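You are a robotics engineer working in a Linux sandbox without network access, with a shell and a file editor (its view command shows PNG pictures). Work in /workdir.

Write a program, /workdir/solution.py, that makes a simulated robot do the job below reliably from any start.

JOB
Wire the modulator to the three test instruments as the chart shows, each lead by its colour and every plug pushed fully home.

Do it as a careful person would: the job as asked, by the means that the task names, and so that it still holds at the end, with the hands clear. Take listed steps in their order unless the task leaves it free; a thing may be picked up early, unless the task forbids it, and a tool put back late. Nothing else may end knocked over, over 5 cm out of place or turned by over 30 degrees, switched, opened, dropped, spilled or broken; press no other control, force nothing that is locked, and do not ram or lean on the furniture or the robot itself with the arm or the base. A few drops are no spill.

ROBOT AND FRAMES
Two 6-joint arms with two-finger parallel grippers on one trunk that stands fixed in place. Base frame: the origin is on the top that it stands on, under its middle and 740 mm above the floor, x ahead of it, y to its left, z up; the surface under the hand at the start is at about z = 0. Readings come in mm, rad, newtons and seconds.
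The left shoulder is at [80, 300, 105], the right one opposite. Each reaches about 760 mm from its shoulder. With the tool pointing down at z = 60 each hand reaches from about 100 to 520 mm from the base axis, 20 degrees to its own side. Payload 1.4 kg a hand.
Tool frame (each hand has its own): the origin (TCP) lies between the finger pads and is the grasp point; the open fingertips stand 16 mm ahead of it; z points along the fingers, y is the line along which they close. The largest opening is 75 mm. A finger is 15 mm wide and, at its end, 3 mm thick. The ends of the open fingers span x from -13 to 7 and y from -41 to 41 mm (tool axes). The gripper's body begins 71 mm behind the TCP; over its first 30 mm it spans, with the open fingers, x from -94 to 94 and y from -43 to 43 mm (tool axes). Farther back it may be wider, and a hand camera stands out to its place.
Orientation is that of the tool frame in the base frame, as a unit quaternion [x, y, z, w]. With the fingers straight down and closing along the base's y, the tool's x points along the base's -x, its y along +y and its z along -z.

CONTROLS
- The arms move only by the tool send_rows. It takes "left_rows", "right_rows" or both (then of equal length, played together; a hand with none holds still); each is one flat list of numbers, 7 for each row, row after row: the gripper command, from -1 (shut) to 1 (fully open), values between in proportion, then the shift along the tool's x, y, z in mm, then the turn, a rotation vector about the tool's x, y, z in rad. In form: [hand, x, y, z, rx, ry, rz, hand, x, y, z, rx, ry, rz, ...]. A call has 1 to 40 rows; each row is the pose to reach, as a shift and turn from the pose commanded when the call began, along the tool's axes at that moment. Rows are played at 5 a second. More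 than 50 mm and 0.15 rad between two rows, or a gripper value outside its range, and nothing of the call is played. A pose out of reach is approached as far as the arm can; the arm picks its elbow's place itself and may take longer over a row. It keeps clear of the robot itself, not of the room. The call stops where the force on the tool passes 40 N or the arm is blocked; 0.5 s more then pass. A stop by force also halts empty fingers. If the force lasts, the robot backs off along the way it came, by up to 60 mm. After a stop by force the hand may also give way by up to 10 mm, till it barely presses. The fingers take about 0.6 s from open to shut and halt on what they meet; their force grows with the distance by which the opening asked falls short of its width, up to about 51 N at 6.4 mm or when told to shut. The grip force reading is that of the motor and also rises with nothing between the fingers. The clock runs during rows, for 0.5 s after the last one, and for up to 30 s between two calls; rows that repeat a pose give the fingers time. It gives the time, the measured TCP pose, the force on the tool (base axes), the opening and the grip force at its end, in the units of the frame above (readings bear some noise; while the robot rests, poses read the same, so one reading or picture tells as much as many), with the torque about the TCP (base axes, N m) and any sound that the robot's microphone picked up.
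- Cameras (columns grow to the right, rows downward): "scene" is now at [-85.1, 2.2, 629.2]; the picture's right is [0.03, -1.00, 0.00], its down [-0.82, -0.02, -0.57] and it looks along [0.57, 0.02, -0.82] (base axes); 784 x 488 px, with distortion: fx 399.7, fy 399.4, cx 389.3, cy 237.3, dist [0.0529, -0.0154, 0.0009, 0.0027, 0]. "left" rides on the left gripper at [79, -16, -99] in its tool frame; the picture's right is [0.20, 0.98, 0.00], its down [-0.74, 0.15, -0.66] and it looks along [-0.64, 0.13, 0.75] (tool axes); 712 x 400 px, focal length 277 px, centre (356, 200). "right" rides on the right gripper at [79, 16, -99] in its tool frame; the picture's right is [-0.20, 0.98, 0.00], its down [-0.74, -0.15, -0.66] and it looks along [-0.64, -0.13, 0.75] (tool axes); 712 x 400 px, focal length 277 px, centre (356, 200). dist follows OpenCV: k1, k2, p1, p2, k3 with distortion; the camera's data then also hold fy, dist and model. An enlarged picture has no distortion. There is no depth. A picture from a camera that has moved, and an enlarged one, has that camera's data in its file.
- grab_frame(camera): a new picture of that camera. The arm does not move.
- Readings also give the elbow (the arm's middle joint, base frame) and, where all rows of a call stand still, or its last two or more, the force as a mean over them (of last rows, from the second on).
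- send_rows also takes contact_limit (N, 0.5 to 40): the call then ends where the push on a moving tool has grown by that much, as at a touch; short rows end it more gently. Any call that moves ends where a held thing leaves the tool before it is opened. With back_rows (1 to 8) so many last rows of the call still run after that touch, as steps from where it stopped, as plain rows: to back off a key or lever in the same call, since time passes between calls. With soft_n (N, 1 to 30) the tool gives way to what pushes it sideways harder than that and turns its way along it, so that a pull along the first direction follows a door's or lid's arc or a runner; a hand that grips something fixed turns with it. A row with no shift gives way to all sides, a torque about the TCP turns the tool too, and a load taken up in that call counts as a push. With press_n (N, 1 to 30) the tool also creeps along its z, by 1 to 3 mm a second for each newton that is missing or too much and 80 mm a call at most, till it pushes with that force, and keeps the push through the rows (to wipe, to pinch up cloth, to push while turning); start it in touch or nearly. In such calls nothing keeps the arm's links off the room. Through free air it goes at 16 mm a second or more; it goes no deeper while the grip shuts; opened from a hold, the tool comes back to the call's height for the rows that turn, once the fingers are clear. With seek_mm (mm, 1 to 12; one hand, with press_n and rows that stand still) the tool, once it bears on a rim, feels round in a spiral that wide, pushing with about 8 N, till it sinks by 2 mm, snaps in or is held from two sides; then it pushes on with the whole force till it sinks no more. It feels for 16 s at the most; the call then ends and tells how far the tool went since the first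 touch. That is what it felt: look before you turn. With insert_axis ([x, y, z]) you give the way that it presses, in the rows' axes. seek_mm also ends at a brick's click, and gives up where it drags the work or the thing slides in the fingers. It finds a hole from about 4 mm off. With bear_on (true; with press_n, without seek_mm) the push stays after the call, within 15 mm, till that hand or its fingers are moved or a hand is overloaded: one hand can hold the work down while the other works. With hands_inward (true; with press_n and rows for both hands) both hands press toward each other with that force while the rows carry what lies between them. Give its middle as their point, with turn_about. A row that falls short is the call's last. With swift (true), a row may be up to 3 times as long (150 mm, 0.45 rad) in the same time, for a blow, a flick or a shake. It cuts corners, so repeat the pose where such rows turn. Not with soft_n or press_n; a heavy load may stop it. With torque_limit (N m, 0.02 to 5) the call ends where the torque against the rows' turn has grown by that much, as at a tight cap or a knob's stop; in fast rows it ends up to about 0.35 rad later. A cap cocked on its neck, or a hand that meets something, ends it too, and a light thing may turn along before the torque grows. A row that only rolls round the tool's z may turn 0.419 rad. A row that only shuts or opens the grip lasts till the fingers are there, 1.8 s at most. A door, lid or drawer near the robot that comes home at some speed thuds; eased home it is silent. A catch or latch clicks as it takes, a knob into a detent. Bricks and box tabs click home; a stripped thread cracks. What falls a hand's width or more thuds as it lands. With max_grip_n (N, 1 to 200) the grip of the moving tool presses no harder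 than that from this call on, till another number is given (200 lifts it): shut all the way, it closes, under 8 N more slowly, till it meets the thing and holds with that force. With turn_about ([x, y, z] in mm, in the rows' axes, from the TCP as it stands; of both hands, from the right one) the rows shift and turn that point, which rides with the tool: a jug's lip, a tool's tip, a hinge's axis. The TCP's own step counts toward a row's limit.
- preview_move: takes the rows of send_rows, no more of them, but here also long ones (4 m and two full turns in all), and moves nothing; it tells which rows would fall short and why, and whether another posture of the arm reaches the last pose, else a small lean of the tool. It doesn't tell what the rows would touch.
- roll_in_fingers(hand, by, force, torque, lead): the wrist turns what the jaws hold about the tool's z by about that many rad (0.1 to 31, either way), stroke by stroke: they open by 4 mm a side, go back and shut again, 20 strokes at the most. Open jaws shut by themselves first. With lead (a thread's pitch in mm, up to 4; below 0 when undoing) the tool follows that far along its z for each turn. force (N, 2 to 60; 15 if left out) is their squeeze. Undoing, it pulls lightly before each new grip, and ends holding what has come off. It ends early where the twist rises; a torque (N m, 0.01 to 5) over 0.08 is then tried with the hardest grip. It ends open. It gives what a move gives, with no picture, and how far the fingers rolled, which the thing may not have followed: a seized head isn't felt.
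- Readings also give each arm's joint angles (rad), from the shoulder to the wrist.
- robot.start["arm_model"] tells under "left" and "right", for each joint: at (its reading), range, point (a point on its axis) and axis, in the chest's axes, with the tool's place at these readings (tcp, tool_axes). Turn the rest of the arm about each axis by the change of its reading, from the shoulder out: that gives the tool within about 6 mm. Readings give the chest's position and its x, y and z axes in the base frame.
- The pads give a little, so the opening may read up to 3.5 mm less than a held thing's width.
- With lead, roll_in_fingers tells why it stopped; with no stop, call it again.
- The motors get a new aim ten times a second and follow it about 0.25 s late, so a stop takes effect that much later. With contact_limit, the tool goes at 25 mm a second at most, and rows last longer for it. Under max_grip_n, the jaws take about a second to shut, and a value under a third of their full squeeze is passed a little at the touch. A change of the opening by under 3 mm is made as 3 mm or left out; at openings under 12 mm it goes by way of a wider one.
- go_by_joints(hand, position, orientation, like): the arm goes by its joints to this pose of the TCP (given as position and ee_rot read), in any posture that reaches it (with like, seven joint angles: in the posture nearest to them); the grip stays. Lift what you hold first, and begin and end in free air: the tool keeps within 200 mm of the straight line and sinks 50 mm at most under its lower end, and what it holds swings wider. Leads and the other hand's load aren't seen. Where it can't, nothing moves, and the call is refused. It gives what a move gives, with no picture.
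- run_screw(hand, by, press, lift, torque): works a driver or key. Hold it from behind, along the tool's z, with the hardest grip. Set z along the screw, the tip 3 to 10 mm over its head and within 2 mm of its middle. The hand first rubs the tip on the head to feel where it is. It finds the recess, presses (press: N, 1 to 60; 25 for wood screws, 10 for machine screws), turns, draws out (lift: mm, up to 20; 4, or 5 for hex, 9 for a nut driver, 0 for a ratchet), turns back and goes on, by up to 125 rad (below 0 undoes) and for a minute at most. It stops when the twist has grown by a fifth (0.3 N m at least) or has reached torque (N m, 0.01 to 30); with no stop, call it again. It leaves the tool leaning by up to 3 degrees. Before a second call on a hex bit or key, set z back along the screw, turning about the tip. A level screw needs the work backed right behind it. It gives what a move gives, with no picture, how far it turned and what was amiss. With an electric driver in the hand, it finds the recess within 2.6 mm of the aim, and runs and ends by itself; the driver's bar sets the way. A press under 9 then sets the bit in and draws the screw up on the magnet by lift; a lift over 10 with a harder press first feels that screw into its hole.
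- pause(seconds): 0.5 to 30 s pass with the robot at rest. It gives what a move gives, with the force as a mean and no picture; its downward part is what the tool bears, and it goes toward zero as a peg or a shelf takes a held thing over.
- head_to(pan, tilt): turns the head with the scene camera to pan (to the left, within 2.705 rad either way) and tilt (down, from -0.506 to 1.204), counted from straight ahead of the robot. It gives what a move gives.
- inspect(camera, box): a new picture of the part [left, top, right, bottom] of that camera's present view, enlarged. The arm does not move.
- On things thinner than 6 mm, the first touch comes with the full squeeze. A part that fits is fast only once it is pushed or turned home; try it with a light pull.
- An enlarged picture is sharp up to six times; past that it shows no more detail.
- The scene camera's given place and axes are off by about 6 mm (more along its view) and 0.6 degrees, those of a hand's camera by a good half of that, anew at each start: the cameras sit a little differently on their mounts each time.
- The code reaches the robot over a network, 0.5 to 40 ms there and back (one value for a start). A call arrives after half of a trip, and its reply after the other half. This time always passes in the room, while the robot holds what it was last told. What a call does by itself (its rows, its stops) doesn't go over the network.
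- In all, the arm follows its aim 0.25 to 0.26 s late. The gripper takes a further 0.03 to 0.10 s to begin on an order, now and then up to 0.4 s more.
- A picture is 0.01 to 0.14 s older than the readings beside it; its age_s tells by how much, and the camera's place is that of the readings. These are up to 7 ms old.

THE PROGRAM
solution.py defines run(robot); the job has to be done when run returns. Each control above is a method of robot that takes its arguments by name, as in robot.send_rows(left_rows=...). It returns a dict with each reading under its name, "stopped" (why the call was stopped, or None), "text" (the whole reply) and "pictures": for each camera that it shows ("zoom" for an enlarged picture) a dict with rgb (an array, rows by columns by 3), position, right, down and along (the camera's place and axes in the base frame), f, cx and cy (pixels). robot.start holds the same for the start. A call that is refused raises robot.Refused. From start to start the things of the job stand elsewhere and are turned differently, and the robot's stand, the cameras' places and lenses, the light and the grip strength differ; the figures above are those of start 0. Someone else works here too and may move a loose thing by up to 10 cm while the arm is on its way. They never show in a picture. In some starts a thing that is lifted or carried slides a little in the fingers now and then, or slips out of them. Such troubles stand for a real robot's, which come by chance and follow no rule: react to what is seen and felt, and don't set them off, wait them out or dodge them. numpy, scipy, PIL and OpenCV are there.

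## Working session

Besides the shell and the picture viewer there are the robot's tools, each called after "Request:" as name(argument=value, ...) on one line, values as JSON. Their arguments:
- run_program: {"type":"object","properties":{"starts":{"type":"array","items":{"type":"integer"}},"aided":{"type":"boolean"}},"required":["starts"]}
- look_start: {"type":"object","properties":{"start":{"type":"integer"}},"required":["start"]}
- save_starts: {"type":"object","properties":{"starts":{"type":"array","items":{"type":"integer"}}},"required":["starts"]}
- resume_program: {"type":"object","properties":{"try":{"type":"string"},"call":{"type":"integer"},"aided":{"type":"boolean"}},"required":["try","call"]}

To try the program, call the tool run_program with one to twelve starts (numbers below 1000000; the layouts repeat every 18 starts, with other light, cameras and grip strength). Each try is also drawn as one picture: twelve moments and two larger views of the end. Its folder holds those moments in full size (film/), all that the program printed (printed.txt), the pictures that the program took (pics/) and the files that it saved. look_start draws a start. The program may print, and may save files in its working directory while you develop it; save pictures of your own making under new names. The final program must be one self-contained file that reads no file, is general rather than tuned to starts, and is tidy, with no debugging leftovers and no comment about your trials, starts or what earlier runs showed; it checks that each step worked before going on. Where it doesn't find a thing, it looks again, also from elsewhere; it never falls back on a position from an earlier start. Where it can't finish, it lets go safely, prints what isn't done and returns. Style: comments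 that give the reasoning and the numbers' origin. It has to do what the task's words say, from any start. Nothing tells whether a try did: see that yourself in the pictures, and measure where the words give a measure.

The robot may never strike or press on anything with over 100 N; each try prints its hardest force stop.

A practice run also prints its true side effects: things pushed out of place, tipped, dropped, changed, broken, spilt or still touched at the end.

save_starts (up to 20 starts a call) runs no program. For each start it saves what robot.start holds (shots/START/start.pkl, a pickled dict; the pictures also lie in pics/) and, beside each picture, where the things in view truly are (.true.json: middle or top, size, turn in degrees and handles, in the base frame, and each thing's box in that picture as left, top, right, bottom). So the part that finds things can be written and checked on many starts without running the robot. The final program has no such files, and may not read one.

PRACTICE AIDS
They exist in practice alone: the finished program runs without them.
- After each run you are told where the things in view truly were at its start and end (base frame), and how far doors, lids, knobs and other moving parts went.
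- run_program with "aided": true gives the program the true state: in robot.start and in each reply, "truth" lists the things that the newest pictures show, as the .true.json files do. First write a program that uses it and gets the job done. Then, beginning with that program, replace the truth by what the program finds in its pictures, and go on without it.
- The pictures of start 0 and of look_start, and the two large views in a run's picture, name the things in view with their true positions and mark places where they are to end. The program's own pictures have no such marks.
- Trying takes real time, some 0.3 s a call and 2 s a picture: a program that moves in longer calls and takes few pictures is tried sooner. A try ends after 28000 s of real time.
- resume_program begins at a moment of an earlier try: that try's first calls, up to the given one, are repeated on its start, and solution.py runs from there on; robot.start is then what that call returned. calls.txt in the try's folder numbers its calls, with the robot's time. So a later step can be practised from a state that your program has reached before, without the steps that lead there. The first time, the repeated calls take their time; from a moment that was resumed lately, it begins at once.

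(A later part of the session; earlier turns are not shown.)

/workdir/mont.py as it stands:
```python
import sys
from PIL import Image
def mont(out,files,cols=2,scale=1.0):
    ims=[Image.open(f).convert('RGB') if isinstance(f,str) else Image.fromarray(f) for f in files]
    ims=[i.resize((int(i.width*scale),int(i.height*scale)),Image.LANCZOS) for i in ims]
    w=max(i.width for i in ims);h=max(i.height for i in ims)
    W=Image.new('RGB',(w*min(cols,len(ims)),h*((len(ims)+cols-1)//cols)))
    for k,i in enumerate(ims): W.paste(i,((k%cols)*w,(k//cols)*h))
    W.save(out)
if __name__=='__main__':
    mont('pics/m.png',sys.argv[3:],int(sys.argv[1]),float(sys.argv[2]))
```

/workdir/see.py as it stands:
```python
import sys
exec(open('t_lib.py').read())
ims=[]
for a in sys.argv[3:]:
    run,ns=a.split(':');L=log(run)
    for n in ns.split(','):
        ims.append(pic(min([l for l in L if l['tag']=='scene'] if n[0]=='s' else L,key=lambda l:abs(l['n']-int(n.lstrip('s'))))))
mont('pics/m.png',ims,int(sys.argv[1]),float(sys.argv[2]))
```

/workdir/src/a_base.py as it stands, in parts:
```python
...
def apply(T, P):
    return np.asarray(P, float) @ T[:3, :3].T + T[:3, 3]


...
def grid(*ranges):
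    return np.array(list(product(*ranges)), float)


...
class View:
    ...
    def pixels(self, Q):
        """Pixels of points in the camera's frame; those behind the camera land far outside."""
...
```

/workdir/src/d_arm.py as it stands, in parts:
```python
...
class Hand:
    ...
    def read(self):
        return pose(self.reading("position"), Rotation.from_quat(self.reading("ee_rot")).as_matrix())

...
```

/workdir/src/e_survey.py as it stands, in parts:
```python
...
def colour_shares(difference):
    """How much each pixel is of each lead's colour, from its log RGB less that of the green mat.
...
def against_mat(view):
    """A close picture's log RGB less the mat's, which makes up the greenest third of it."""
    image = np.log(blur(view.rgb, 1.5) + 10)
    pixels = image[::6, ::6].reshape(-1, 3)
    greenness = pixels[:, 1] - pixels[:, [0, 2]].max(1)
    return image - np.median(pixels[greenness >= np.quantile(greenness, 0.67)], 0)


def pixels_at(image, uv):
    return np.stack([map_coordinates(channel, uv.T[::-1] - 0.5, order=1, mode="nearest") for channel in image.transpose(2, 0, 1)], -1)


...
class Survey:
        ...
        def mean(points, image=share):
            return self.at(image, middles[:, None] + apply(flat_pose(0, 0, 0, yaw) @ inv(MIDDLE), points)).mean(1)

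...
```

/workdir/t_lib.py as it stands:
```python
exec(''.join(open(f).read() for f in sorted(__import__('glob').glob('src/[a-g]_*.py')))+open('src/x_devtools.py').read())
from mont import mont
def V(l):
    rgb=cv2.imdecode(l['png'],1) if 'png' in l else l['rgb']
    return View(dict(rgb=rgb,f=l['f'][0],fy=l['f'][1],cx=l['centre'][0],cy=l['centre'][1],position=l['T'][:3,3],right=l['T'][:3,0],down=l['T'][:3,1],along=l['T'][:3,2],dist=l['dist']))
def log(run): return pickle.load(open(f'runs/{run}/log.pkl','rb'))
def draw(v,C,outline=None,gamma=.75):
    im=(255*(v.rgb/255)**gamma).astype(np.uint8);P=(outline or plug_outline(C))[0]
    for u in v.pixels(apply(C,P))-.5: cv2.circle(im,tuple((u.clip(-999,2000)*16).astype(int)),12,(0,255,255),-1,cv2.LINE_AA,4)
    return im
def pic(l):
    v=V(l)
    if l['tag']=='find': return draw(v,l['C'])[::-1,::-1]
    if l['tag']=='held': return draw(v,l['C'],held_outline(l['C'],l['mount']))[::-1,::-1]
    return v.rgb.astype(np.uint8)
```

```bash
cd /workdir; grep -v "^     \(sight\|push \)" runs/020_start0/out.txt | cut -c1-220
```

```text
chart {'yellow': (0, 3), 'white': (1, 2), 'red': (4, 7), 'black': (5, 8)} [453.5  11.2   0. ] [ 0.   0.  -0.7]
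mount [  81.2  -12.2 -100.2] 0.7
mount [ 80.7  17.1 -98.4] 0.66
serves {0: 'l', 3: 'l', 1: 'l', 2: 'l', 4: 'lr', 7: 'r', 5: 'lr', 8: 'r'} [array([ 0.9,  0.2,  0.1, -0.1,  1.6, -2.5,  4.5, -5.8, -0.4]), array([-0.4,  0.3,  0.2,  0.1,  2.2, -1.2, -1.8, -2.7,  0.7])] t 32.4
loose y[405. 149.]/56/0.93 y[ 278. -300.]/-83/0.92 w[257. 311.]/59/0.93 w[ 147. -146.]/-83/0.85 r[368. 313.]/67/0.98 r[ 363. -141.]/-53/0.97 b[284. 200.]/74/0.98 b[ 331. -263.]/-66/0.84 # 41
  cpu 0.7 # 42
== move red 0.98 left [367.5 313.    7. ] [ 0.   0.  66.8] -> 4 # 42 t 32.4
   find [ 1.   2.1 -2. ] [-0.2 -1.6  0.7] 0.88 # 44
   find [-1.4  0.5  0.7] [-0.1  1.1 -0. ] 0.78 # 46
   picked [-0.4  2.4 -1.4] [0.  0.  0.6] 12.8 [-0.5  0.9  0.5]
   held [-0.1  0.  -0.5] [-0.4  0.1  0.1] 0.57 # 51
   measured [-0.1  0.  -0.5] [-0.4  0.1  0.1] True
     pushed True [13.   1.7  2.5] [-0.3 -0.8  0.7] F [-19.4   1.9   1.1] # 75 heard: snap
     INSERTED True [ 8.  -2.1  0.1] [-0.2 -0.1 -0.1] F [ 1.8 -1.4  2. ] # 76
     open [423.   49.5  50.5] [179.7  40.2 178.9] F [ 1.8 -1.4  2. ] # 76
loose y[ 278. -300.]/-83/0.92 y[405. 149.]/55/0.90 w[257. 311.]/59/0.95 w[ 147. -146.]/-83/0.85 r[ 373. -161.]/-31/0.91 b[284. 200.]/74/0.98 b[ 331. -263.]/-67/0.84 # 81
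  cpu 0.6 # 82
== move red 0.91 right [ 372.6 -161.4    7. ] [  0.    0.  -30.7] -> 7 # 82 t 72.3
   find [ 0.9 -1.9 -2.3] [-0.   2.2 -0.1] 0.72 # 84
   find [-1.8  0.1  0.4] [-0.2  0.8 -0.2] 0.78 # 86
   picked [-0.8 -1.7 -1.1] [ 0.   0.  -0.3] 12.8 [0.6 1.4 3.2]
   held [-0.7 -0.1 -0.9] [-0.2  1.9 -0.2] 0.68 # 91
   measured [-0.7 -0.1 -0.9] [-0.2  1.9 -0.2] True
     pushed True [11.9 -0.7  1.9] [-0.2 -0.8 -0.2] F [-14.7  -2.   -0.9] # 112 heard: snap
     INSERTED True [8.7 1.8 0.3] [-0.4 -0.2  0.3] F [0.6 0.3 2.2] # 113
     open [ 422.1 -110.9   50.2] [-179.7   42.1 -179.9] F [0.6 0.3 2.2] # 113
loose y[405. 149.]/56/0.93 y[ 278. -300.]/-83/0.93 w[256. 311.]/59/0.87 w[ 147. -145.]/-82/0.82 b[284. 200.]/74/0.98 b[ 331. -263.]/-66/0.85 # 118
  cpu 0.7 # 119
== move white 0.87 left [256.4 311.4   7. ] [ 0.   0.  58.7] -> 1 # 119 t 108.4
   find [-3.4  0.8  0.4] [-0.2 -0.3 -2.5] 0.92 # 121
   find [-0.7  0.2 -0. ] [ 0.2  0.1 -0.1] 0.82 # 123
   picked [-4.1  1.7  0.3] [ 0.   0.  -2.6] 12.8 [ 1.  -2.1  3.3]
   held [ 0.4  0.1 -0. ] [ 0.3 -1.   0.2] 0.63 # 128
   measured [ 0.4  0.1 -0. ] [ 0.3 -1.   0.2] True
     pushed False [ 1.7  0.  -2.9] [ 0.1  1.3 -0. ] F [-2.5  0.   0.5] # 151
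     comes away True [-8.1  2.2 -3.8] [ 0.8  1.1 -0.1] F [-1.9  1.9 -1.6] # 153
     INSERTED False [-14.    1.    3.2] [ 0.9 -1.1 -0. ] F [ 1.5  0.2 -1.9] # 154
   held [2.5 0.1 0.8] [-0.  -0.9  0.2] 0.66 # 156
   measured [2.9 0.1 0.9] [ 0.3 -1.9  0.4] True
     pushed True [20.6  1.3  1.9] [-0.2 -0.9  0.5] F [-17.2   0.1  -6. ] # 183 heard: snap
     INSERTED True [16.6 -0.3 -0.8] [-0.3 -0.3  0. ] F [ 3.6 -0.4 -9.5] # 184
     open [425.9 216.4  50.5] [-179.3   38.4  179.4] F [ 3.6 -0.4 -9.5] # 184
loose y[ 278. -300.]/-83/0.93 y[405. 149.]/56/0.90 w[ 156. -121.]/-103/0.78 b[284. 200.]/74/0.98 b[ 331. -263.]/-66/0.85 # 189
  cpu 0.5 # 190
== move white 0.78 left [ 155.9 -121.     7. ] [   0.     0.  -102.7] -> 2 # 190 t 174.4
   find [ 1.2 -3.   2.7] [-0.2 -0.5 -2.2] 0.92 # 192
   find [ 0.6 -2.  -0.2] [ 0.1  0.1 -0.1] 0.93 # 194
   find [ 0.4 -2.  -0.1] [ 0.1  0.2 -0.1] 0.93 # 195
The white plug: the plug is not where it was seen
loose y[ 278. -300.]/-83/0.93 y[405. 149.]/56/0.91 w[ 156. -121.]/-103/0.78 b[284. 200.]/74/0.98 b[ 331. -263.]/-66/0.85 # 198
  cpu 0.4 # 199
== move white 0.78 left [ 155.9 -121.     7. ] [   0.     0.  -102.7] -> 2 # 199 t 187.4
   find [ 1.1 -2.9  2.8] [-0.2 -0.5 -2.2] 0.92 # 201
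   find [ 0.9 -2.  -0.3] [ 0.1  0.1 -0.1] 0.94 # 203
   find [ 0.8 -2.  -0.2] [ 0.1  0.2 -0.1] 0.94 # 204
The white plug: the plug is not where it was seen
loose y[ 278. -300.]/-83/0.93 y[405. 149.]/55/0.91 w[ 156. -121.]/-103/0.78 b[284. 200.]/74/0.98 b[ 331. -263.]/-66/0.86 # 207
  cpu 0.4 # 208
== move yellow 0.91 left [404.8 149.1   7. ] [ 0.   0.  55.5] -> 0 # 208 t 200.3
   find [-1.  -0.5 -0.7] [-2.  -1.  -0.2] 0.83 # 210
   find [-1.9  0.5  0.1] [1.7 2.5 0.5] 0.79 # 212
   picked [-2.9  0.  -0.3] [0.  0.  0.3] 12.8 [-2.6  2.5  1.1]
   held [-0.   0.  -0.8] [0.  0.1 0. ] 0.63 # 217
   measured [-0.   0.  -0.8] [0.  0.1 0. ] True
     pushed True [17.9  0.3  3.3] [-0.3 -0.8  0.2] F [-17.7  -1.1  -2.5] # 241 heard: snap
     INSERTED True [14.9 -0.6  0.5] [-0.2 -0.2 -0. ] F [-1.3  0.3 -3.9] # 242
     open [427.4 271.9  51.2] [-179.7   40.3  179.5] F [-1.3  0.3 -3.9] # 242
loose y[ 299. -133.]/-82/0.92 w[ 156. -121.]/-103/0.78 b[284. 200.]/74/0.98 b[ 331. -263.]/-67/0.84 # 247
  cpu 0.7 # 248
== move yellow 0.92 left [ 299.2 -132.9    7. ] [  0.    0.  -81.9] -> 3 # 248 t 239.5
   find [-0.9 -3.   2.4] [-0.1  0.1 -3.4] 0.86 # 250
   find [ 0.7 -2.  -0.5] [-0.2 -0.3 -0.3] 0.8 # 252
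   picked [-0.3 -4.2  1.9] [ 0.   0.  -3.7] 12.8 [-0.1 -0.3  3.9]
   held [13.4 -0.   3.4] [-0.1  5.8  0.2] 0.61 # 257
   measured [13.4 -0.   3.4] [-0.1  5.8  0.2] False
   held [-0.5 -0.1 -4. ] [ 0.5 -0.1 -0.3] 0.69 # 259
   measured [-0.5 -0.1 -4. ] [ 0.5 -0.1 -0.3] True
     pushed True [17.5  0.5  2.6] [-0.3 -0.7  0.5] F [-20.1   3.3   1.6] # 281 heard: snap
     INSERTED True [13.9 -0.7  0.4] [-0.3  0.2 -0.1] F [-0.2 -0.6  1.8] # 282
     open [424.9  93.   54.8] [-179.    39.6 -179.9] F [-0.2 -0.6  1.8] # 282
loose w[ 157. -119.]/-103/0.78 b[284. 201.]/74/0.98 b[ 331. -258.]/-72/0.86 # 287
  cpu 0.4 # 288
== move black 0.86 right [ 330.9 -258.4    7. ] [  0.    0.  -71.8] -> 8 # 288 t 281.6
   find [ 7.8 -2.5 -4.1] [-1.8 -2.6 -2.8] 0.75 # 290
   find [-3.6 -0.5  3. ] [ 1.2 -0.6  0.3] 0.73 # 292
   picked [ 4.1 -2.2 -2.1] [ 0.   0.  -2.4] 13.0 [-1.3  0.6  5.7]
   held [-4.  -0.  -0.4] [-0.  -0.4  0. ] 0.66 # 297
   measured [-4.  -0.  -0.4] [-0.  -0.4  0. ] True
     pushed True [11.4 -0.1  2.4] [ 0.1 -1.1  0.1] F [-17.1  -0.3   1.2] # 316 heard: snap
     INSERTED True [8.8 0.1 0.4] [0.  0.2 0.5] F [-4.6 -0.6 -0.2] # 317
     open [ 425.1 -193.6   51.2] [179.9  39.4 179.7] F [-4.6 -0.6 -0.2] # 317
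loose w[ 157. -119.]/-103/0.79 b[283. 201.]/76/0.96 # 322
  cpu 0.4 # 323
== move black 0.96 right [283.1 201.2   7. ] [ 0.   0.  75.8] -> 5 # 323 t 317.9
   find [3.6 1.9 3.9] [ 0.3 -1.1  3.1] 0.82 # 325
   find [-0.2  0.3 -0.1] [ 0.   1.3 -0.2] 0.81 # 327
   picked [3.4 1.5 3.9] [0.  0.  2.9] 13.0 [0.6 0.8 2.4]
   held [-1.7  0.1  0.1] [ 0.  -1.6  0.2] 0.61 # 332
   measured [-1.7  0.1  0.1] [ 0.  -1.6  0.2] True
     pushed True [11.5 -1.1  2.3] [-0.1 -0.7 -0.2] F [-9.   3.   3.4] # 351 heard: snap
     INSERTED True [8.7 0.2 0.5] [-0.1  0.2  0.2] F [-4.  -2.5  0.3] # 352
     open [425.1   9.6  51.3] [-179.8   38.2  179.4] F [-4.  -2.5  0.3] # 352
loose w[ 169. -114.]/-128/0.89 # 357
  cpu 1.5 # 377
== move white 0.89 left [ 168.8 -114.4    7. ] [   0.     0.  -128.2] -> [223.5  13.8   7. ] [  0.    0.  -90.7] grasp [-18.    0.   13.2] [180.   14.3 180. ] # 377 t 356.7
   find [ 1.9 -3.3  2.9] [-0.1  0.8 -2.5] 0.93 # 379
   find [ 1.6 -1.2 -0.7] [ 0.1 -0.7 -0.2] 0.9 # 381
   picked [ 3.4 -3.9  2.2] [ 0.   0.  -2.7] 13.0 [-0.1 -1.3  1.5]
     open [225.3  18.5  20.8] [179.7  14.   89.4] F [-2.4  3.   4.2] # 386
loose w[161. -23.]/-146/0.93 # 390
  cpu 0.1 # 391
== move white 0.93 left [161.1 -23.4   7. ] [   0.     0.  -145.9] -> 2 # 391 t 380.8
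   find [ 3.1 -1.4  1.3] [17.9 -0.4 -1.4] 0.92 # 393
   find [ 1.9 -0.9  0.5] [-0.   0.1 -0.4] 0.84 # 395
   find [ 3.6 -0.8  0.1] [ 0.1 -0.9  0. ] 0.76 # 396
The white plug: the plug is not where it was seen
loose w[161. -23.]/-146/0.93 # 399
  cpu 0.1 # 400
== move white 0.93 left [161.1 -23.4   7. ] [   0.     0.  -145.9] -> 2 # 400 t 396.0
   find [ 2.6 -1.6  1.2] [17.7 -0.1 -1.4] 0.92 # 402
   find [ 2.4 -0.7  0.4] [ 0.1 -0.2 -0.3] 0.84 # 404
   find [ 3.8 -0.7  0.1] [ 0.4 -0.9  0.1] 0.78 # 405
The white plug: the plug is not where it was seen
loose w[161. -23.]/-146/0.93 # 408
  cpu 1.4 # 434
== move white 0.93 left [161.2 -23.3   7. ] [   0.     0.  -146.1] -> [224.1  63.8   7. ] [  0.    0.  -90.7] grasp [-18.    0.   13.2] [180.   14.3 180. ] # 434 t 411.1
   find [ 2.4 -1.1  2.4] [17.7  0.2 -1.1] 0.91 # 436
   find [ 1.8 -0.5  0. ] [ 0.3 -0.2 -0.1] 0.89 # 438
   picked [ 4.2 -1.3  2.3] [ 0.   0.  -1.3] 13.0 [-0.6  1.3  2.6]
     open [225.2  67.3  22.8] [179.7  14.1  89.3] F [ 0.9 -0.5  6.5] # 443
loose w[156.  41.]/-152/0.91 # 447
  cpu 0.2 # 448
== move white 0.91 left [156.4  41.    7. ] [   0.     0.  -151.7] -> 2 # 448 t 435.8
   find [ 5.  -3.6  0.5] [ 2.7 -4.5 -3.7] 0.57 # 450
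   find [ 6.5 -0.5 -2.1] [ 3.3  2.1 -2. ] 0.4 # 452
   find [ 2.7  0.1 -0.3] [10.9  3.4  0.8] 0.75 # 453
The white plug: the plug is not where it was seen
loose w[156.  41.]/-152/0.91 # 456
  cpu 0.2 # 457
== move white 0.91 left [156.4  41.    7. ] [   0.     0.  -151.8] -> 2 # 457 t 451.3
Stopping dev cap
     open [254.  353.4 247.4] [-179.5   32.3 -164.4] F [ 0.5 -0.1  1.4] # 457
     open [ 255.8 -356.1  248.8] [-179.7   31.6  164.5] F [ 0.3  0.8 -0.2] # 459
The yellow lead is in.
Not done: no white plug in socket [3], counted from the left.
The red lead is in.
The black lead is in.
END plugged {4: 'red', 7: 'red', 1: 'white', 0: 'yellow', 3: 'yellow', 8: 'black', 5: 'black'} t 456.2
```

```bash
cd /workdir; grep -v "^     \(sight\|push \)" runs/020_start3/out.txt | cut -c1-220
```

```text
chart {'yellow': (0, 3), 'white': (1, 2), 'red': (4, 7), 'black': (5, 8)} [438.9 -78.9   0. ] [ 0.   0.  -0.2]
mount [ 73.7 -13.9 -95.2] 0.55
mount [ 79.1  15.3 -98. ] 0.61
serves {0: 'l', 3: 'lr', 1: 'l', 2: 'lr', 4: 'lr', 7: 'r', 5: 'lr', 8: 'r'} [array([  0.1,   0.3,   0. ,  -0.3,   1.4,   0.9, -13. ,   3.9,  -2.9]), array([ 0.6, -0.1,  1.4,  1.2,  0.4, -2.8, -0. , -0.5,  2.2])] t 33.4
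loose y[ 392. -359.]/-72/0.85 y[395.  99.]/67/0.79 w[ 396. -215.]/-62/0.82 w[321. 242.]/79/0.67 r[364. 176.]/78/0.88 r[ 385. -271.]/-48/0.80 b[237. 168.]/71/0.92 b[ 251. -292.]/-66/0.86 # 43
  cpu 5.5 # 44
== move white 0.82 right [ 395.9 -215.3    7. ] [  0.   0. -62.] -> 2 # 44 t 33.4
   find [ 1.1 -3.1 -0.8] [ 0.9  1.4 -0.6] 0.91 # 46
   find [-0.6 -1.2  0.1] [-0.2  0.  -0. ] 0.89 # 48
   picked [ 0.5 -4.2 -0.3] [ 0.   0.  -0.6] 12.6 [ 0.4 -0.1  0.9]
   held [ 1.4 -0.  -0.8] [-0.1  0.7 -0. ] 0.55 # 53
   measured [ 1.4 -0.  -0.8] [-0.1  0.7 -0. ] True
     pushed True [18.6 -2.2  2.3] [-0.1 -0.5 -0.4] F [-17.7  -0.5   4.3] # 75 heard: snap
     INSERTED True [14.1  1.5  1.2] [ 0.2 -0.2  0.4] F [-1.4 -0.8 -0.1] # 76
     open [407.9  46.3  51.4] [179.6  40.9 179.9] F [-1.4 -0.8 -0.1] # 76
loose y[ 392. -359.]/-72/0.86 y[395.  99.]/67/0.79 w[326. 289.]/52/0.84 r[365. 176.]/77/0.88 r[ 387. -273.]/-52/0.82 b[ 251. -291.]/-65/0.85 b[238. 167.]/71/0.79 # 81
  cpu 3.5 # 82
== move white 0.84 left [326.1 289.1   7. ] [ 0.   0.  52.3] -> 1 # 82 t 78.2
   find [-2.2  8.8  1.6] [-13.6  -0.3   0.3] 0.48 # 84
   find [ 11.1   2.8 -11.8] [4.6 5.5 2.8] 0.38 # 86
   find [ 6.   1.6 -2. ] [-30.5  -1.1  -0.2] 0.87 # 87
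   picked [ 3.8  9.9 -1. ] [0.  0.  0.3] 14.3 [ 1.5 -0.7  0.5]
   held [ 7.3 -0.   8.4] [ 0.5 -5.9  0.1] 0.38 # 92
   measured [-0.  0.  0.] [0. 0. 0.] False
   held [-1.3  0.  -5.1] [-0.2  5.6 -0.1] 0.23 # 94
   measured [-0.  0.  0.] [0. 0. 0.] False
   held [-1.3  0.   1.6] [-0.  -0.6 -0.1] 0.26 # 96
   measured [-0.  0.  0.] [0. 0. 0.] False
     pushed True [17.1  1.1  2.9] [ 0.  -0.7  0.3] F [-17.    2.   -0.4] # 118 heard: snap
     INSERTED True [13.9  0.1  0.6] [ 0.1  0.  -0.2] F [ 1.3 -2.1  2.3] # 119
     open [409.5 126.4  50.7] [179.9  40.  179.6] F [ 1.3 -2.1  2.3] # 119
loose y[397. 103.]/69/0.90 y[ 392. -359.]/-71/0.84 r[364. 176.]/78/0.89 r[ 387. -272.]/-53/0.83 b[237. 168.]/70/0.92 b[ 251. -291.]/-65/0.85 # 124
  cpu 5.1 # 125
== move black 0.85 right [ 250.5 -291.3    7. ] [  0.    0.  -65.3] -> 8 # 125 t 123.4
   find [10.7 -3.1 -3.7] [-1.  -2.6 -2.7] 0.79 # 127
   find [-4.  -1.7  3. ] [ 0.9  1.9 -0.1] 0.69 # 129
   picked [ 6.6 -3.9 -1. ] [ 0.   0.  -2.8] 12.9 [1.2 1.4 5.3]
   held [-3.4 -0.  -0.5] [-0.   0.7 -0. ] 0.65 # 134
   measured [-3.4 -0.  -0.5] [-0.   0.7 -0. ] True
     pushed True [10.4  0.9  3. ] [-0.1 -0.9 -0.1] F [-10.8  -0.3  -0.9] # 153 heard: snap
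     INSERTED True [8.1 1.  0.5] [ 0.1 -0.   0.2] F [-2.4 -0.4  0.5] # 154
     open [ 410.5 -283.    50.8] [179.8  40.7 180. ] F [-2.4 -0.4  0.5] # 154
loose y[397. 103.]/69/0.88 y[ 392. -359.]/-71/0.86 r[ 389. -273.]/-53/0.95 r[364. 176.]/78/0.89 b[235.  96.]/83/0.90 # 159
  cpu 3.7 # 160
== move black 0.9 right [235.4  96.4   7. ] [ 0.   0.  83.1] -> 5 # 160 t 163.8
   find [6.4 8.1 0.4] [-1.1 -2.4  1.4] 0.68 # 162
   find [-2.5  3.1  1.8] [1.3 1.4 0.1] 0.78 # 164
   picked [ 3.7 10.8  1.8] [0.  0.  1.4] 12.9 [ 0.1 -1.3  3.6]
   held [-3.9  0.  -0.6] [-0.2  0.2  0.3] 0.63 # 169
   measured [-3.9  0.  -0.6] [-0.2  0.2  0.3] True
     pushed True [10.9 -0.9  2.4] [ 0.  -0.6 -0.3] F [-8.8  2.2  4.2] # 186 heard: snap
     INSERTED True [8.6 0.8 0.4] [0.  0.9 0.2] F [-4.6 -2.4  0.8] # 187
     open [412.5 -80.1  51.5] [179.7  39.4 179.5] F [-4.6 -2.4  0.8] # 187
loose y[397. 103.]/69/0.89 y[ 392. -359.]/-71/0.85 r[364. 176.]/78/0.89 r[ 388. -274.]/-54/0.83 # 192
  cpu 5.8 # 193
== move yellow 0.85 right [ 391.7 -359.2    7. ] [  0.    0.  -71.2] -> 3 # 193 t 203.7
   find [ 2.1  0.6 -0.5] [ 0.3 -0.5  1. ] 0.82 # 195
   find [ 0.7 -1.7  0.2] [ 0.2 -0.1 -0.1] 0.81 # 197
   find [ 0.8 -1.6  0.3] [ 0.6 -0.3 -0.1] 0.67 # 198
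The yellow plug: the plug is not where it was seen
loose y[397. 103.]/69/0.88 y[ 392. -359.]/-72/0.86 r[364. 176.]/78/0.90 r[ 388. -274.]/-54/0.82 # 201
  cpu 3.6 # 202
== move red 0.9 right [364.4 175.8   7. ] [ 0.   0.  77.7] -> 4 # 202 t 219.2
   find [8.4 6.8 0.1] [-1.4 -2.7  0.8] 0.65 # 204
   find [-1.7  3.5  2. ] [1.2 1.2 0.1] 0.66 # 206
   picked [ 6.5 10.1  1.6] [0.  0.  0.9] 12.6 [2.2 3.8 1.1]
   held [-3.5 -0.1 -0.4] [-0.2 -0.1  0.1] 0.65 # 211
   measured [-3.5 -0.1 -0.4] [-0.2 -0.1  0.1] True
     pushed True [11.  -0.8  2.3] [ 0.1 -0.8 -0.5] F [-15.1  -1.8   0.2] # 230 heard: snap
     INSERTED True [7.7 1.1 0.3] [0.2 0.4 0.2] F [-1.   0.7  3.7] # 231
     open [411.3 -37.9  51. ] [179.4  39.5 179.5] F [-1.   0.7  3.7] # 231
loose y[397. 103.]/69/0.90 y[ 392. -359.]/-72/0.86 r[ 400. -307.]/-23/0.88 # 236
  cpu 5.3 # 237
== move yellow 0.86 right [ 391.7 -359.2    7. ] [  0.    0.  -71.5] -> 3 # 237 t 260.9
   find [ 2.5  0.5 -0.5] [ 0.1 -0.3  1.3] 0.8 # 239
   find [ 0.2 -1.5  0.1] [ 0.1 -0.3 -0. ] 0.75 # 241
   find [ 0.  -1.4  0.2] [ 0.4 -0.3  0.1] 0.68 # 242
The yellow plug: the plug is not where it was seen
loose y[397. 103.]/69/0.90 y[ 392. -359.]/-71/0.85 r[ 400. -307.]/-23/0.88 # 245
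  cpu 5.9 # 248
== move yellow 0.9 right [397.  103.5   7. ] [ 0.   0.  69.4] -> [329.8 171.4   7. ] [ 0.   0.  71.8] grasp [-18.    0.   15.1] [180.   34.4 180. ] # 248 t 276.1
   find [1.9 5.5 1.4] [ 0.  -0.5  1. ] 0.89 # 250
The yellow plug: there is no room for the fingers
loose y[397. 104.]/69/0.89 y[ 392. -359.]/-72/0.86 r[ 400. -307.]/-23/0.87 # 253
  cpu 4.3 # 256
== move yellow 0.89 right [396.9 103.5   7. ] [ 0.   0.  69.4] -> [329.8 171.4   7. ] [ 0.   0.  71.8] grasp [-18.    0.   15.1] [180.   34.4 180. ] # 256 t 291.2
   find [1.8 6.2 1. ] [-0.1 -0.3  1. ] 0.9 # 258
The yellow plug: there is no room for the fingers
loose y[397. 103.]/69/0.94 y[ 392. -359.]/-71/0.85 r[ 400. -307.]/-23/0.87 # 261
  cpu 4.0 # 264
== move yellow 0.94 right [396.9 102.9   7. ] [ 0.   0.  68.9] -> [329.8 171.4   7. ] [ 0.   0.  71.8] grasp [-18.    0.   15.1] [180.   34.4 180. ] # 264 t 304.5
   find [2.1 5.7 1. ] [-0.1 -0.3  1.4] 0.94 # 266
The yellow plug: there is no room for the fingers
loose y[ 392. -359.]/-72/0.85 y[397. 103.]/69/0.92 r[ 400. -307.]/-23/0.88 # 269
  cpu 3.4 # 275
== move yellow 0.85 right [ 391.7 -359.3    7. ] [  0.    0.  -71.6] -> [ 347.9 -353.6    7. ] [  0.    0.  -72.2] grasp [-23.    0.   13.1] [180.   34.4 180. ] # 275 t 317.6
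Stopping dev cap
     open [256.1 355.3 250.6] [ 179.6   31.4 -164.7] F [-0.3 -0.2 -0.4] # 275
     open [ 255.5 -354.7  250.7] [-179.6   32.   165. ] F [ 1.1 -0.1  0.9] # 277
Not done: no yellow plug in socket [1, 4], counted from the left.
The white lead is in.
Not done: no red plug in socket [8], counted from the left.
The black lead is in.
END plugged {2: 'white', 1: 'white', 8: 'black', 5: 'black', 4: 'red'} t 325.8
```

```bash
cd /workdir; python see.py 3 0.6 020_start0:192,194,195,393,395,450,452,453,257 020_start3:195,197,198,84,86,87,92,94,96
```

```text
(no output)
```

View /workdir/pics/m.png

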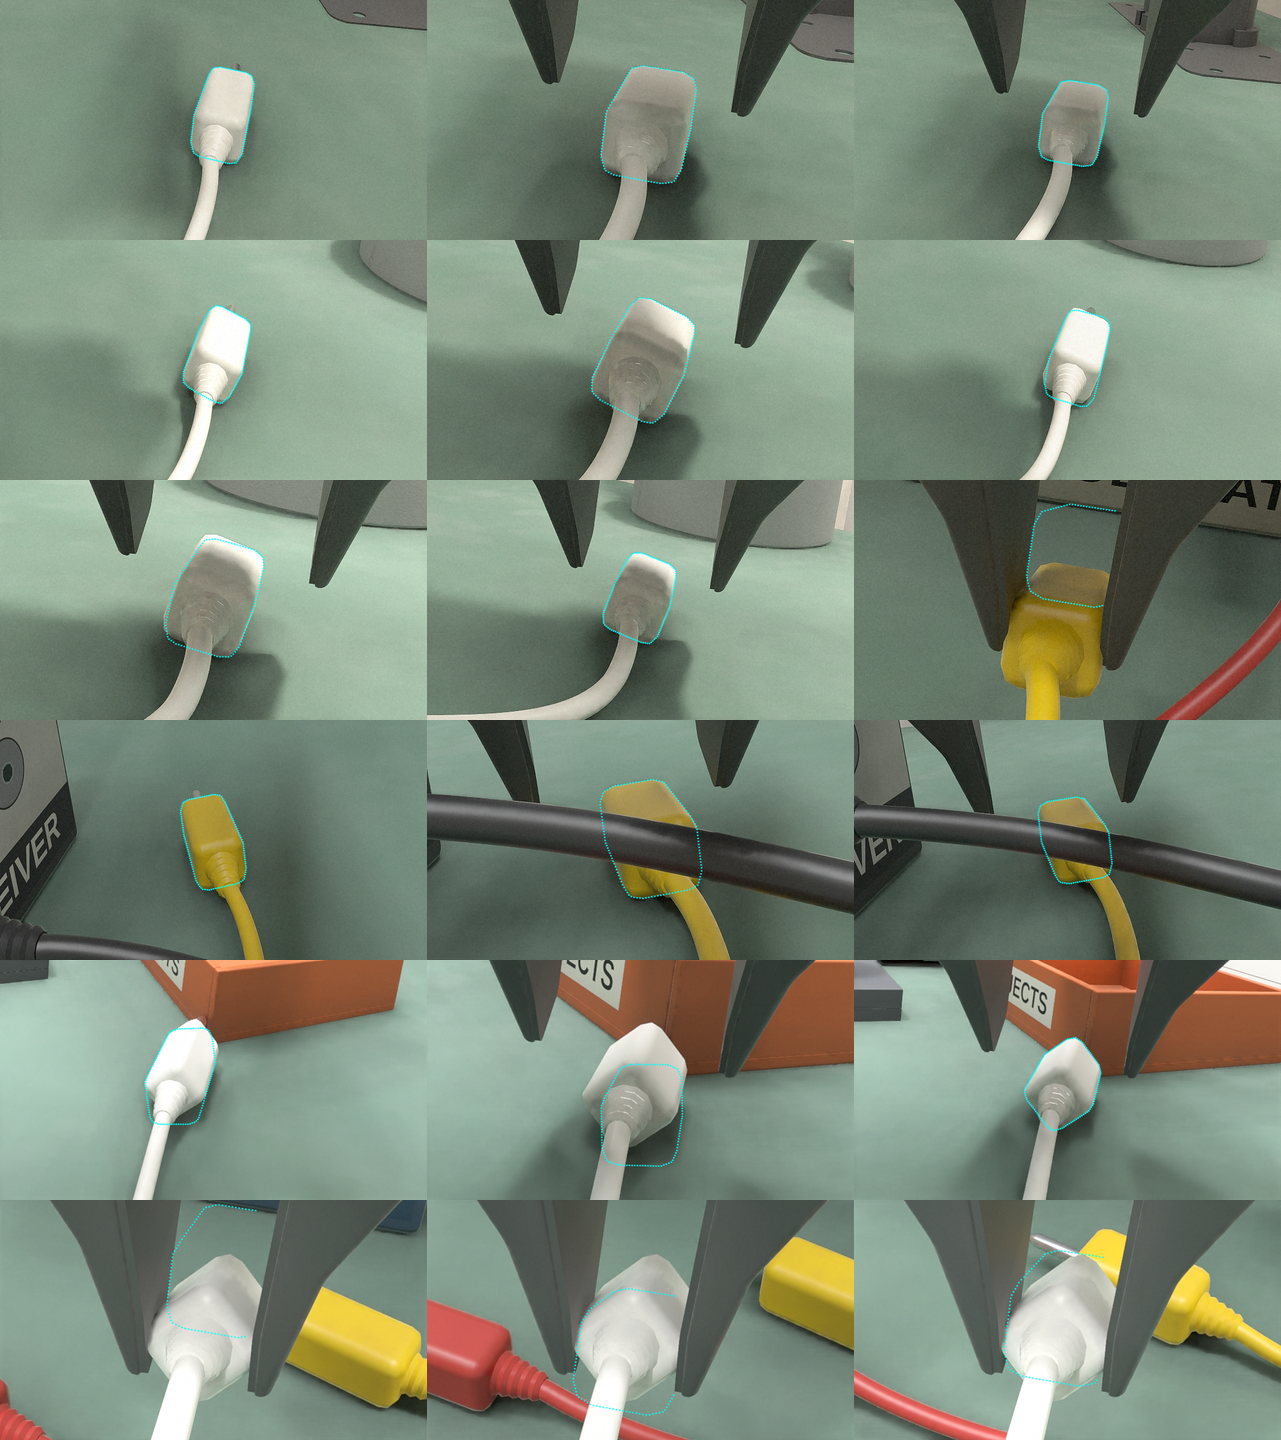

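```bash
cd /workdir; awk '/== move white 0.87/,/open/' runs/020_start0/out.txt | cut -c1-150; python - <<'EOF'
exec(open('t_lib.py').read())
L=log('020_start0')
ims=[pic(l) for l in L if l['tag']=='tile' and l['group'] in (357,390,447)]
mont('pics/m.png',ims,2,.7)
EOF
```

```text
== move white 0.87 left [256.4 311.4   7. ] [ 0.   0.  58.7] -> 1 # 119 t 108.4
   find [-3.4  0.8  0.4] [-0.2 -0.3 -2.5] 0.92 # 121
   find [-0.7  0.2 -0. ] [ 0.2  0.1 -0.1] 0.82 # 123
   picked [-4.1  1.7  0.3] [ 0.   0.  -2.6] 12.8 [ 1.  -2.1  3.3]
   held [ 0.4  0.1 -0. ] [ 0.3 -1.   0.2] 0.63 # 128
   measured [ 0.4  0.1 -0. ] [ 0.3 -1.   0.2] True
     sight [-17.   -3.3  -0.9] [-0.6  1.1 -0. ] F [-2.3  0.4 -0.6] # 130
     sight [-9.2 -0.9  0. ] [-0.3 -0.1 -0. ] F [-2.   0.3 -1.1] # 132
     sight [-6.1  0.5  1.1] [-0.2 -0.2  0.1] F [-3.6  1.4 -0.3] # 134
     sight [-5.6  0.3 -0.4] [-0.1 -0.   0.1] F [-2.3  0.7  0.1] # 136
     sight [-2.   1.3  0.1] [ 0.4 -0.1  0.4] F [-2.8  0.6 -0.7] # 138
     sight [ 0.4 -0.4  1.1] [ 0.2 -0.  -0.1] F [-3.1  0.7 -1.2] # 140
     sight [ 1.1 -0.5 -0.5] [ 0.4  0.4 -0. ] F [-5.5  0.1  2. ] # 142
     sight [ 1.1 -0.2 -0.8] [ 0.2  0.6 -0.1] F [-4.  -1.7  6. ] # 144
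     push [ 1.1 -0.2 -0.8] [ 0.2  0.6 -0.1] F [-4.  -1.7  6. ] # 144
     push [ 2.2  0.1 -0.1] [ 0.2  0.2 -0.1] F [-8.4 -1.   5.8] # 145
     push [2.9 0.6 0.3] [-0.1  0.2 -0.1] F [-12.1  -1.4   8.9] # 146
     push [3.5 0.1 1. ] [-0.2 -0.1 -0.1] F [-14.9  -0.1   8.1] # 147
     push [4.8 0.3 1.9] [ 0.2 -0.3  0.3] F [-24.1   1.4   5.2] # 148
     push [5.8 0.2 0.8] [ 0.3 -0.   0.3] F [-29.8   1.4   8.5] # 149
     pushed False [ 1.7  0.  -2.9] [ 0.1  1.3 -0. ] F [-2.5  0.   0.5] # 151
     push [ 0.9 -0.4  0.6] [ 0.5 -0.1  0. ] F [ 3.3 -0.3 -0.7] # 152
     comes away True [-8.1  2.2 -3.8] [ 0.8  1.1 -0.1] F [-1.9  1.9 -1.6] # 153
     INSERTED False [-14.    1.    3.2] [ 0.9 -1.1 -0. ] F [ 1.5  0.2 -1.9] # 154
   held [2.5 0.1 0.8] [-0.  -0.9  0.2] 0.66 # 156
   measured [2.9 0.1 0.9] [ 0.3 -1.9  0.4] True
     sight [-12.8   2.    1.7] [-0.4 -0.4  0.8] F [-2.8  0.8 -0.4] # 158
     sight [-10.4   1.5   0.1] [ 0.1 -0.6  0.2] F [-3.4  0.7 -0.4] # 160
     sight [-4.7 -0.8  1.4] [ 0.  -0.7 -0.1] F [-3.9  0.  -0.8] # 162
     sight [-4.3 -0.8  0.4] [ 0.1  0.3 -0.2] F [-1.6 -0.4 -1. ] # 164
     sight [-6.1  0.1 -2.3] [ 0.2  0.6 -0.2] F [ 3.2 -1.3 -0.4] # 166
     sight [-5.4 -0.1 -0.5] [-0.1 -0.1 -0. ] F [-0.1 -0.5 -1.2] # 168
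     sight [-2.2 -0.2  0.8] [-0.1 -0.2  0.1] F [-2.1  0.3 -2.1] # 170
     sight [ 0.4 -0.6  0.4] [-0.1 -0.2  0.1] F [-3.3 -0.4 -0.2] # 172
     sight [ 3.1  0.9 -0.5] [-0.1  0.1  0.1] F [-4.2  0.1 -1.5] # 174
     sight [ 4.1  0.9 -1.6] [ 0.   0.8 -0. ] F [-4.9  0.7 -1.7] # 176
     sight [ 4.7  0.7 -2.2] [0.1 1.  0. ] F [-1.6  0.4  1. ] # 178
     push [ 4.7  0.7 -2.2] [0.1 1.  0. ] F [-1.6  0.4  1. ] # 178
     push [ 6.9  0.6 -1. ] [ 0.1 -0.   0. ] F [ 1.1  0.1 -1.2] # 179
     push [ 9.9  1.  -0.6] [-0.  -0.6  0.3] F [-3.2  0.6 -3.9] # 180
     push [13.3  1.3  0.6] [-0.  -0.7  0.4] F [-10.5   0.3  -8.5] # 181
     push [15.6  1.5  1. ] [0.1 0.  0.5] F [-15.5  -0.6  -7.4] # 182
     pushed True [20.6  1.3  1.9] [-0.2 -0.9  0.5] F [-17.2   0.1  -6. ] # 183 heard: snap
     INSERTED True [16.6 -0.3 -0.8] [-0.3 -0.3  0. ] F [ 3.6 -0.4 -9.5] # 184
     open [425.9 216.4  50.5] [-179.3   38.4  179.4] F [ 3.6 -0.4 -9.5] # 184
```

View /workdir/pics/m.png

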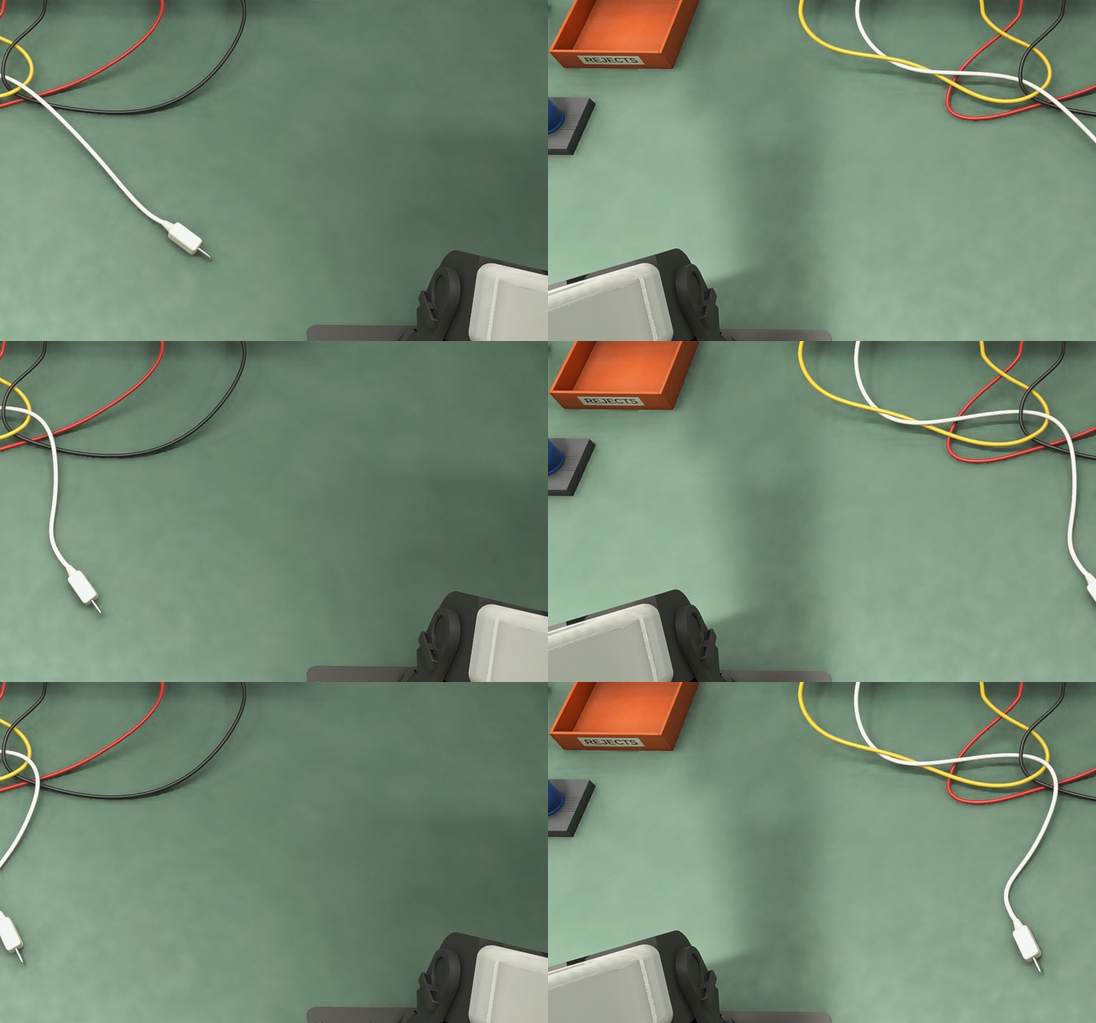

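```bash
cd /workdir; grep "^#150 " runs/020_start0/replies.txt | cut -c1-900; for r in 020_start0 020_start3; do awk '/== move/{c=$3; first=1} /^     push /{ if(first){printf "\n%s: ", c; first=0}; s=$0; sub(/^ *push \[ */,"",s); split(s,a," "); f=$0; sub(/.*F \[ */,"",f); split(f,b," "); printf "%s/%s ", a[1], b[1]} /pushed/{s=$0; sub(/^ *pushed [A-Za-z]* \[ */,"",s); split(s,a," "); printf "=> %s %s; ", $2, a[1]}' runs/$r/out.txt; done
```

```text
#150 send_rows {'left_rows': (3, [-1.0, -16.5, -2.03, 2.67, 0.01, -0.06, -0.01])} :: t: 140.4 | left_position: [404.7, 226.1, 46.2] | left_ee_rot: [-0.018, 0.949, -0.018, 0.315] | left_contact_force: [-2.4, -0.7, 0.0] | left_moment: [0.01, 0.09, -0.06] | left_grip_width: 12.8 | left_grasp_force: 51.3 | left_joint angles: [0.237, -0.021, 0.0, 2.257, 0.272, 1.688, 0.234] | stops so far: 1 | stopped in row 3 (left hand): the arm was blocked; the commanded pose is now the measured one

red: 1.4/-3.4 3.8/-6.5 6.4/-14.5 8.5/-19.1 => True 13.; 
red: 2.2/-4.7 3.9/-5.8 6.8/-15. => True 11.9; 
white: 1.1/-4. 2.2/-8.4 2.9/-12.1 3.5/-14.9 4.8/-24.1 5.8/-29.8 => False 1.7; 0.9/3.3 4.7/-1.6 6.9/1.1 9.9/-3.2 13.3/-10.5 15.6/-15.5 => True 20.6; 
yellow: 5.2/-9.3 8.1/-3.2 11.4/-12.2 13.4/-15.7 => True 17.9; 
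yellow: 3.7/-8.7 7.3/-4.6 10.9/-12.2 13.3/-17.4 => True 17.5; 
black: 1.6/-10.4 2.4/-9.6 5.4/-12.9 => True 11.4; 
black: 1.1/-5.4 3.3/-9.7 5.9/-12. => True 11.5; 
white: 4.7/-3.9 9.2/-8.7 12.2/-13.8 14.5/-16. => True 18.6; 
white: 2.1/-7.8 5./-7.9 9.8/-10.7 12.5/-17.2 => True 17.1; 
black: 1./-11.1 1.7/-11.9 5.3/-11.7 => True 10.4; 
black: 0.2/-7.2 2.7/-6.3 5.6/-12.9 => True 10.9; 
red: 0.4/-7.6 2.6/-6.8 5.3/-13.5 => True 11.; 
```

```bash
cd /workdir; cat > t_c2.py <<'EOF'
import sys
exec(open('t_lib.py').read())
np.set_printoptions(precision=2)
for run in sys.argv[1:]:
  for l in log(run):
    if l['tag']!='find' or l['share']<.6: continue
    v=V(l);inside=pixels_at(against_mat(v),v.pixels(apply(l['C'],grid(range(-26,-1,4),(-4,0,4),(-4,0,4)))))
    print(run,l['n'],l['name'],*[np.array([p.mean() for p in colour_shares(inside+lift).values()]) for lift in (0,.4,.6)],np.median(inside,0))
EOF
python t_c2.py 020_start0 020_start3 | sort -k3,3
```

```text
020_start0 290 black [0. 0. 0. 1.] [0.   0.   0.   0.85] [0.   0.04 0.   0.44] [-0.58 -0.8  -0.72]
020_start0 292 black [0. 0. 0. 1.] [0.   0.   0.   0.77] [0.   0.05 0.   0.71] [-0.9  -1.11 -1.03]
020_start0 325 black [0.   0.   0.   0.99] [0.   0.02 0.   0.92] [0.   0.02 0.   0.5 ] [-0.63 -0.85 -0.75]
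020_start0 327 black [0. 0. 0. 1.] [0.   0.   0.   0.99] [0.   0.   0.   0.89] [-1.16 -1.36 -1.3 ]
020_start3 127 black [0.   0.   0.   0.95] [0.   0.06 0.   0.43] [0.   0.15 0.   0.24] [-0.37 -0.6  -0.5 ]
020_start3 129 black [0.   0.   0.   0.76] [0.   0.24 0.   0.59] [0.   0.33 0.   0.31] [-0.51 -0.71 -0.61]
020_start3 162 black [0.   0.   0.   0.91] [0.   0.09 0.   0.39] [0.   0.21 0.   0.22] [-0.37 -0.58 -0.46]
020_start3 164 black [0.   0.01 0.   0.93] [0.   0.07 0.   0.55] [0.   0.27 0.   0.39] [-0.7  -0.86 -0.79]
020_start0 44 red [0. 0. 1. 0.] [0. 0. 1. 0.] [0. 0. 1. 0.] [ 0.5  -0.74 -0.69]
020_start0 46 red [0.   0.   0.98 0.01] [0.   0.01 0.98 0.  ] [0.   0.02 0.98 0.  ] [-0.01 -1.15 -1.15]
020_start0 84 red [0. 0. 1. 0.] [0. 0. 1. 0.] [0. 0. 1. 0.] [ 0.36 -0.87 -0.86]
020_start0 86 red [0.   0.   0.95 0.05] [0.   0.   0.95 0.05] [0.   0.   0.95 0.02] [-0.19 -1.27 -1.26]
020_start3 204 red [0. 0. 1. 0.] [0. 0. 1. 0.] [0. 0. 1. 0.] [ 0.82 -0.41 -0.39]
020_start3 206 red [0.   0.39 0.48 0.01] [0.   0.45 0.48 0.  ] [0.   0.45 0.48 0.  ] [0.48 0.05 0.02]
020_start0 121 white [0.   0.82 0.   0.03] [0.   0.97 0.   0.  ] [0. 1. 0. 0.] [0.59 0.37 0.44]
020_start0 123 white [0.   0.4  0.   0.11] [0.  0.9 0.  0. ] [0.   0.99 0.   0.  ] [0.28 0.06 0.11]
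020_start0 192 white [0.   0.97 0.   0.  ] [0. 1. 0. 0.] [0. 1. 0. 0.] [0.75 0.52 0.61]
020_start0 194 white [0.   0.05 0.   0.13] [0.  0.9 0.  0. ] [0. 1. 0. 0.] [ 0.14 -0.06 -0.01]
020_start0 195 white [0.   0.01 0.   0.23] [0.   0.81 0.   0.  ] [0.   0.99 0.   0.  ] [ 0.09 -0.12 -0.07]
020_start0 201 white [0.   0.96 0.   0.  ] [0. 1. 0. 0.] [0. 1. 0. 0.] [0.74 0.51 0.6 ]
020_start0 203 white [0.   0.08 0.   0.09] [0.   0.94 0.   0.  ] [0.   0.99 0.   0.  ] [ 0.2  -0.01  0.04]
020_start0 204 white [0.   0.02 0.   0.15] [0.   0.89 0.   0.  ] [0. 1. 0. 0.] [ 0.14 -0.07 -0.02]
020_start0 379 white [0. 1. 0. 0.] [0. 1. 0. 0.] [0. 1. 0. 0.] [0.85 0.63 0.73]
020_start0 381 white [0. 1. 0. 0.] [0. 1. 0. 0.] [0. 1. 0. 0.] [0.75 0.52 0.61]
020_start0 393 white [0.   0.92 0.   0.  ] [0. 1. 0. 0.] [0. 1. 0. 0.] [0.74 0.55 0.7 ]
020_start0 395 white [0.   0.09 0.   0.52] [0.   0.51 0.   0.  ] [0.   0.98 0.   0.  ] [-0.06 -0.26 -0.24]
020_start0 396 white [0.   0.09 0.   0.58] [0.   0.43 0.   0.  ] [0.   0.95 0.   0.  ] [-0.09 -0.27 -0.26]
020_start0 402 white [0.   0.92 0.   0.01] [0.   0.99 0.   0.  ] [0. 1. 0. 0.] [0.77 0.57 0.7 ]
020_start0 404 white [0.   0.12 0.   0.53] [0.   0.48 0.   0.  ] [0.   0.96 0.   0.  ] [-0.07 -0.26 -0.24]
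020_start0 405 white [0.   0.12 0.   0.55] [0.   0.47 0.   0.  ] [0.   0.97 0.   0.  ] [-0.09 -0.27 -0.25]
020_start0 436 white [0.   0.99 0.   0.  ] [0. 1. 0. 0.] [0. 1. 0. 0.] [0.75 0.55 0.72]
020_start0 438 white [0.   0.85 0.   0.03] [0.   0.98 0.   0.  ] [0. 1. 0. 0.] [0.67 0.45 0.53]
020_start0 453 white [0.   0.08 0.   0.05] [0.   0.93 0.   0.  ] [0.   0.96 0.   0.  ] [ 0.1  -0.09 -0.08]
020_start3 46 white [0. 1. 0. 0.] [0. 1. 0. 0.] [0. 1. 0. 0.] [0.82 0.61 0.69]
020_start3 48 white [0.   0.99 0.   0.  ] [0. 1. 0. 0.] [0. 1. 0. 0.] [0.72 0.53 0.58]
020_start3 87 white [0.   0.74 0.   0.  ] [0. 1. 0. 0.] [0. 1. 0. 0.] [0.5  0.29 0.34]
020_start0 210 yellow [0.99 0.   0.   0.  ] [0.99 0.   0.   0.  ] [0.99 0.   0.   0.  ] [ 0.65  0.27 -0.9 ]
020_start0 212 yellow [1. 0. 0. 0.] [1. 0. 0. 0.] [1. 0. 0. 0.] [ 0.2  -0.21 -1.23]
020_start0 250 yellow [1. 0. 0. 0.] [1. 0. 0. 0.] [1. 0. 0. 0.] [ 0.83  0.43 -0.72]
020_start0 252 yellow [0.88 0.   0.11 0.  ] [0.88 0.   0.11 0.  ] [0.88 0.   0.11 0.  ] [ 0.54  0.13 -0.81]
020_start3 195 yellow [1. 0. 0. 0.] [1. 0. 0. 0.] [1. 0. 0. 0.] [ 0.79  0.39 -0.63]
020_start3 197 yellow [0.25 0.06 0.   0.49] [0.25 0.17 0.   0.2 ] [0.25 0.29 0.   0.1 ] [-0.04 -0.24 -0.3 ]
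020_start3 198 yellow [0.26 0.01 0.   0.54] [0.26 0.12 0.   0.33] [0.26 0.2  0.   0.16] [-0.2  -0.41 -0.48]
020_start3 239 yellow [1. 0. 0. 0.] [1. 0. 0. 0.] [1. 0. 0. 0.] [ 0.77  0.37 -0.65]
020_start3 241 yellow [0.23 0.07 0.   0.5 ] [0.23 0.15 0.   0.22] [0.23 0.28 0.   0.07] [-0.12 -0.34 -0.29]
020_start3 242 yellow [0.23 0.01 0.   0.52] [0.23 0.14 0.   0.36] [0.23 0.18 0.   0.19] [-0.21 -0.44 -0.48]
020_start3 250 yellow [0.99 0.   0.   0.  ] [0.99 0.   0.   0.  ] [0.99 0.   0.   0.  ] [ 1.05  0.68 -0.51]
020_start3 258 yellow [0.99 0.   0.   0.  ] [0.99 0.   0.   0.  ] [0.99 0.   0.   0.  ] [ 1.05  0.67 -0.52]
020_start3 266 yellow [1. 0. 0. 0.] [1. 0. 0. 0.] [1. 0. 0. 0.] [ 1.05  0.68 -0.51]
```

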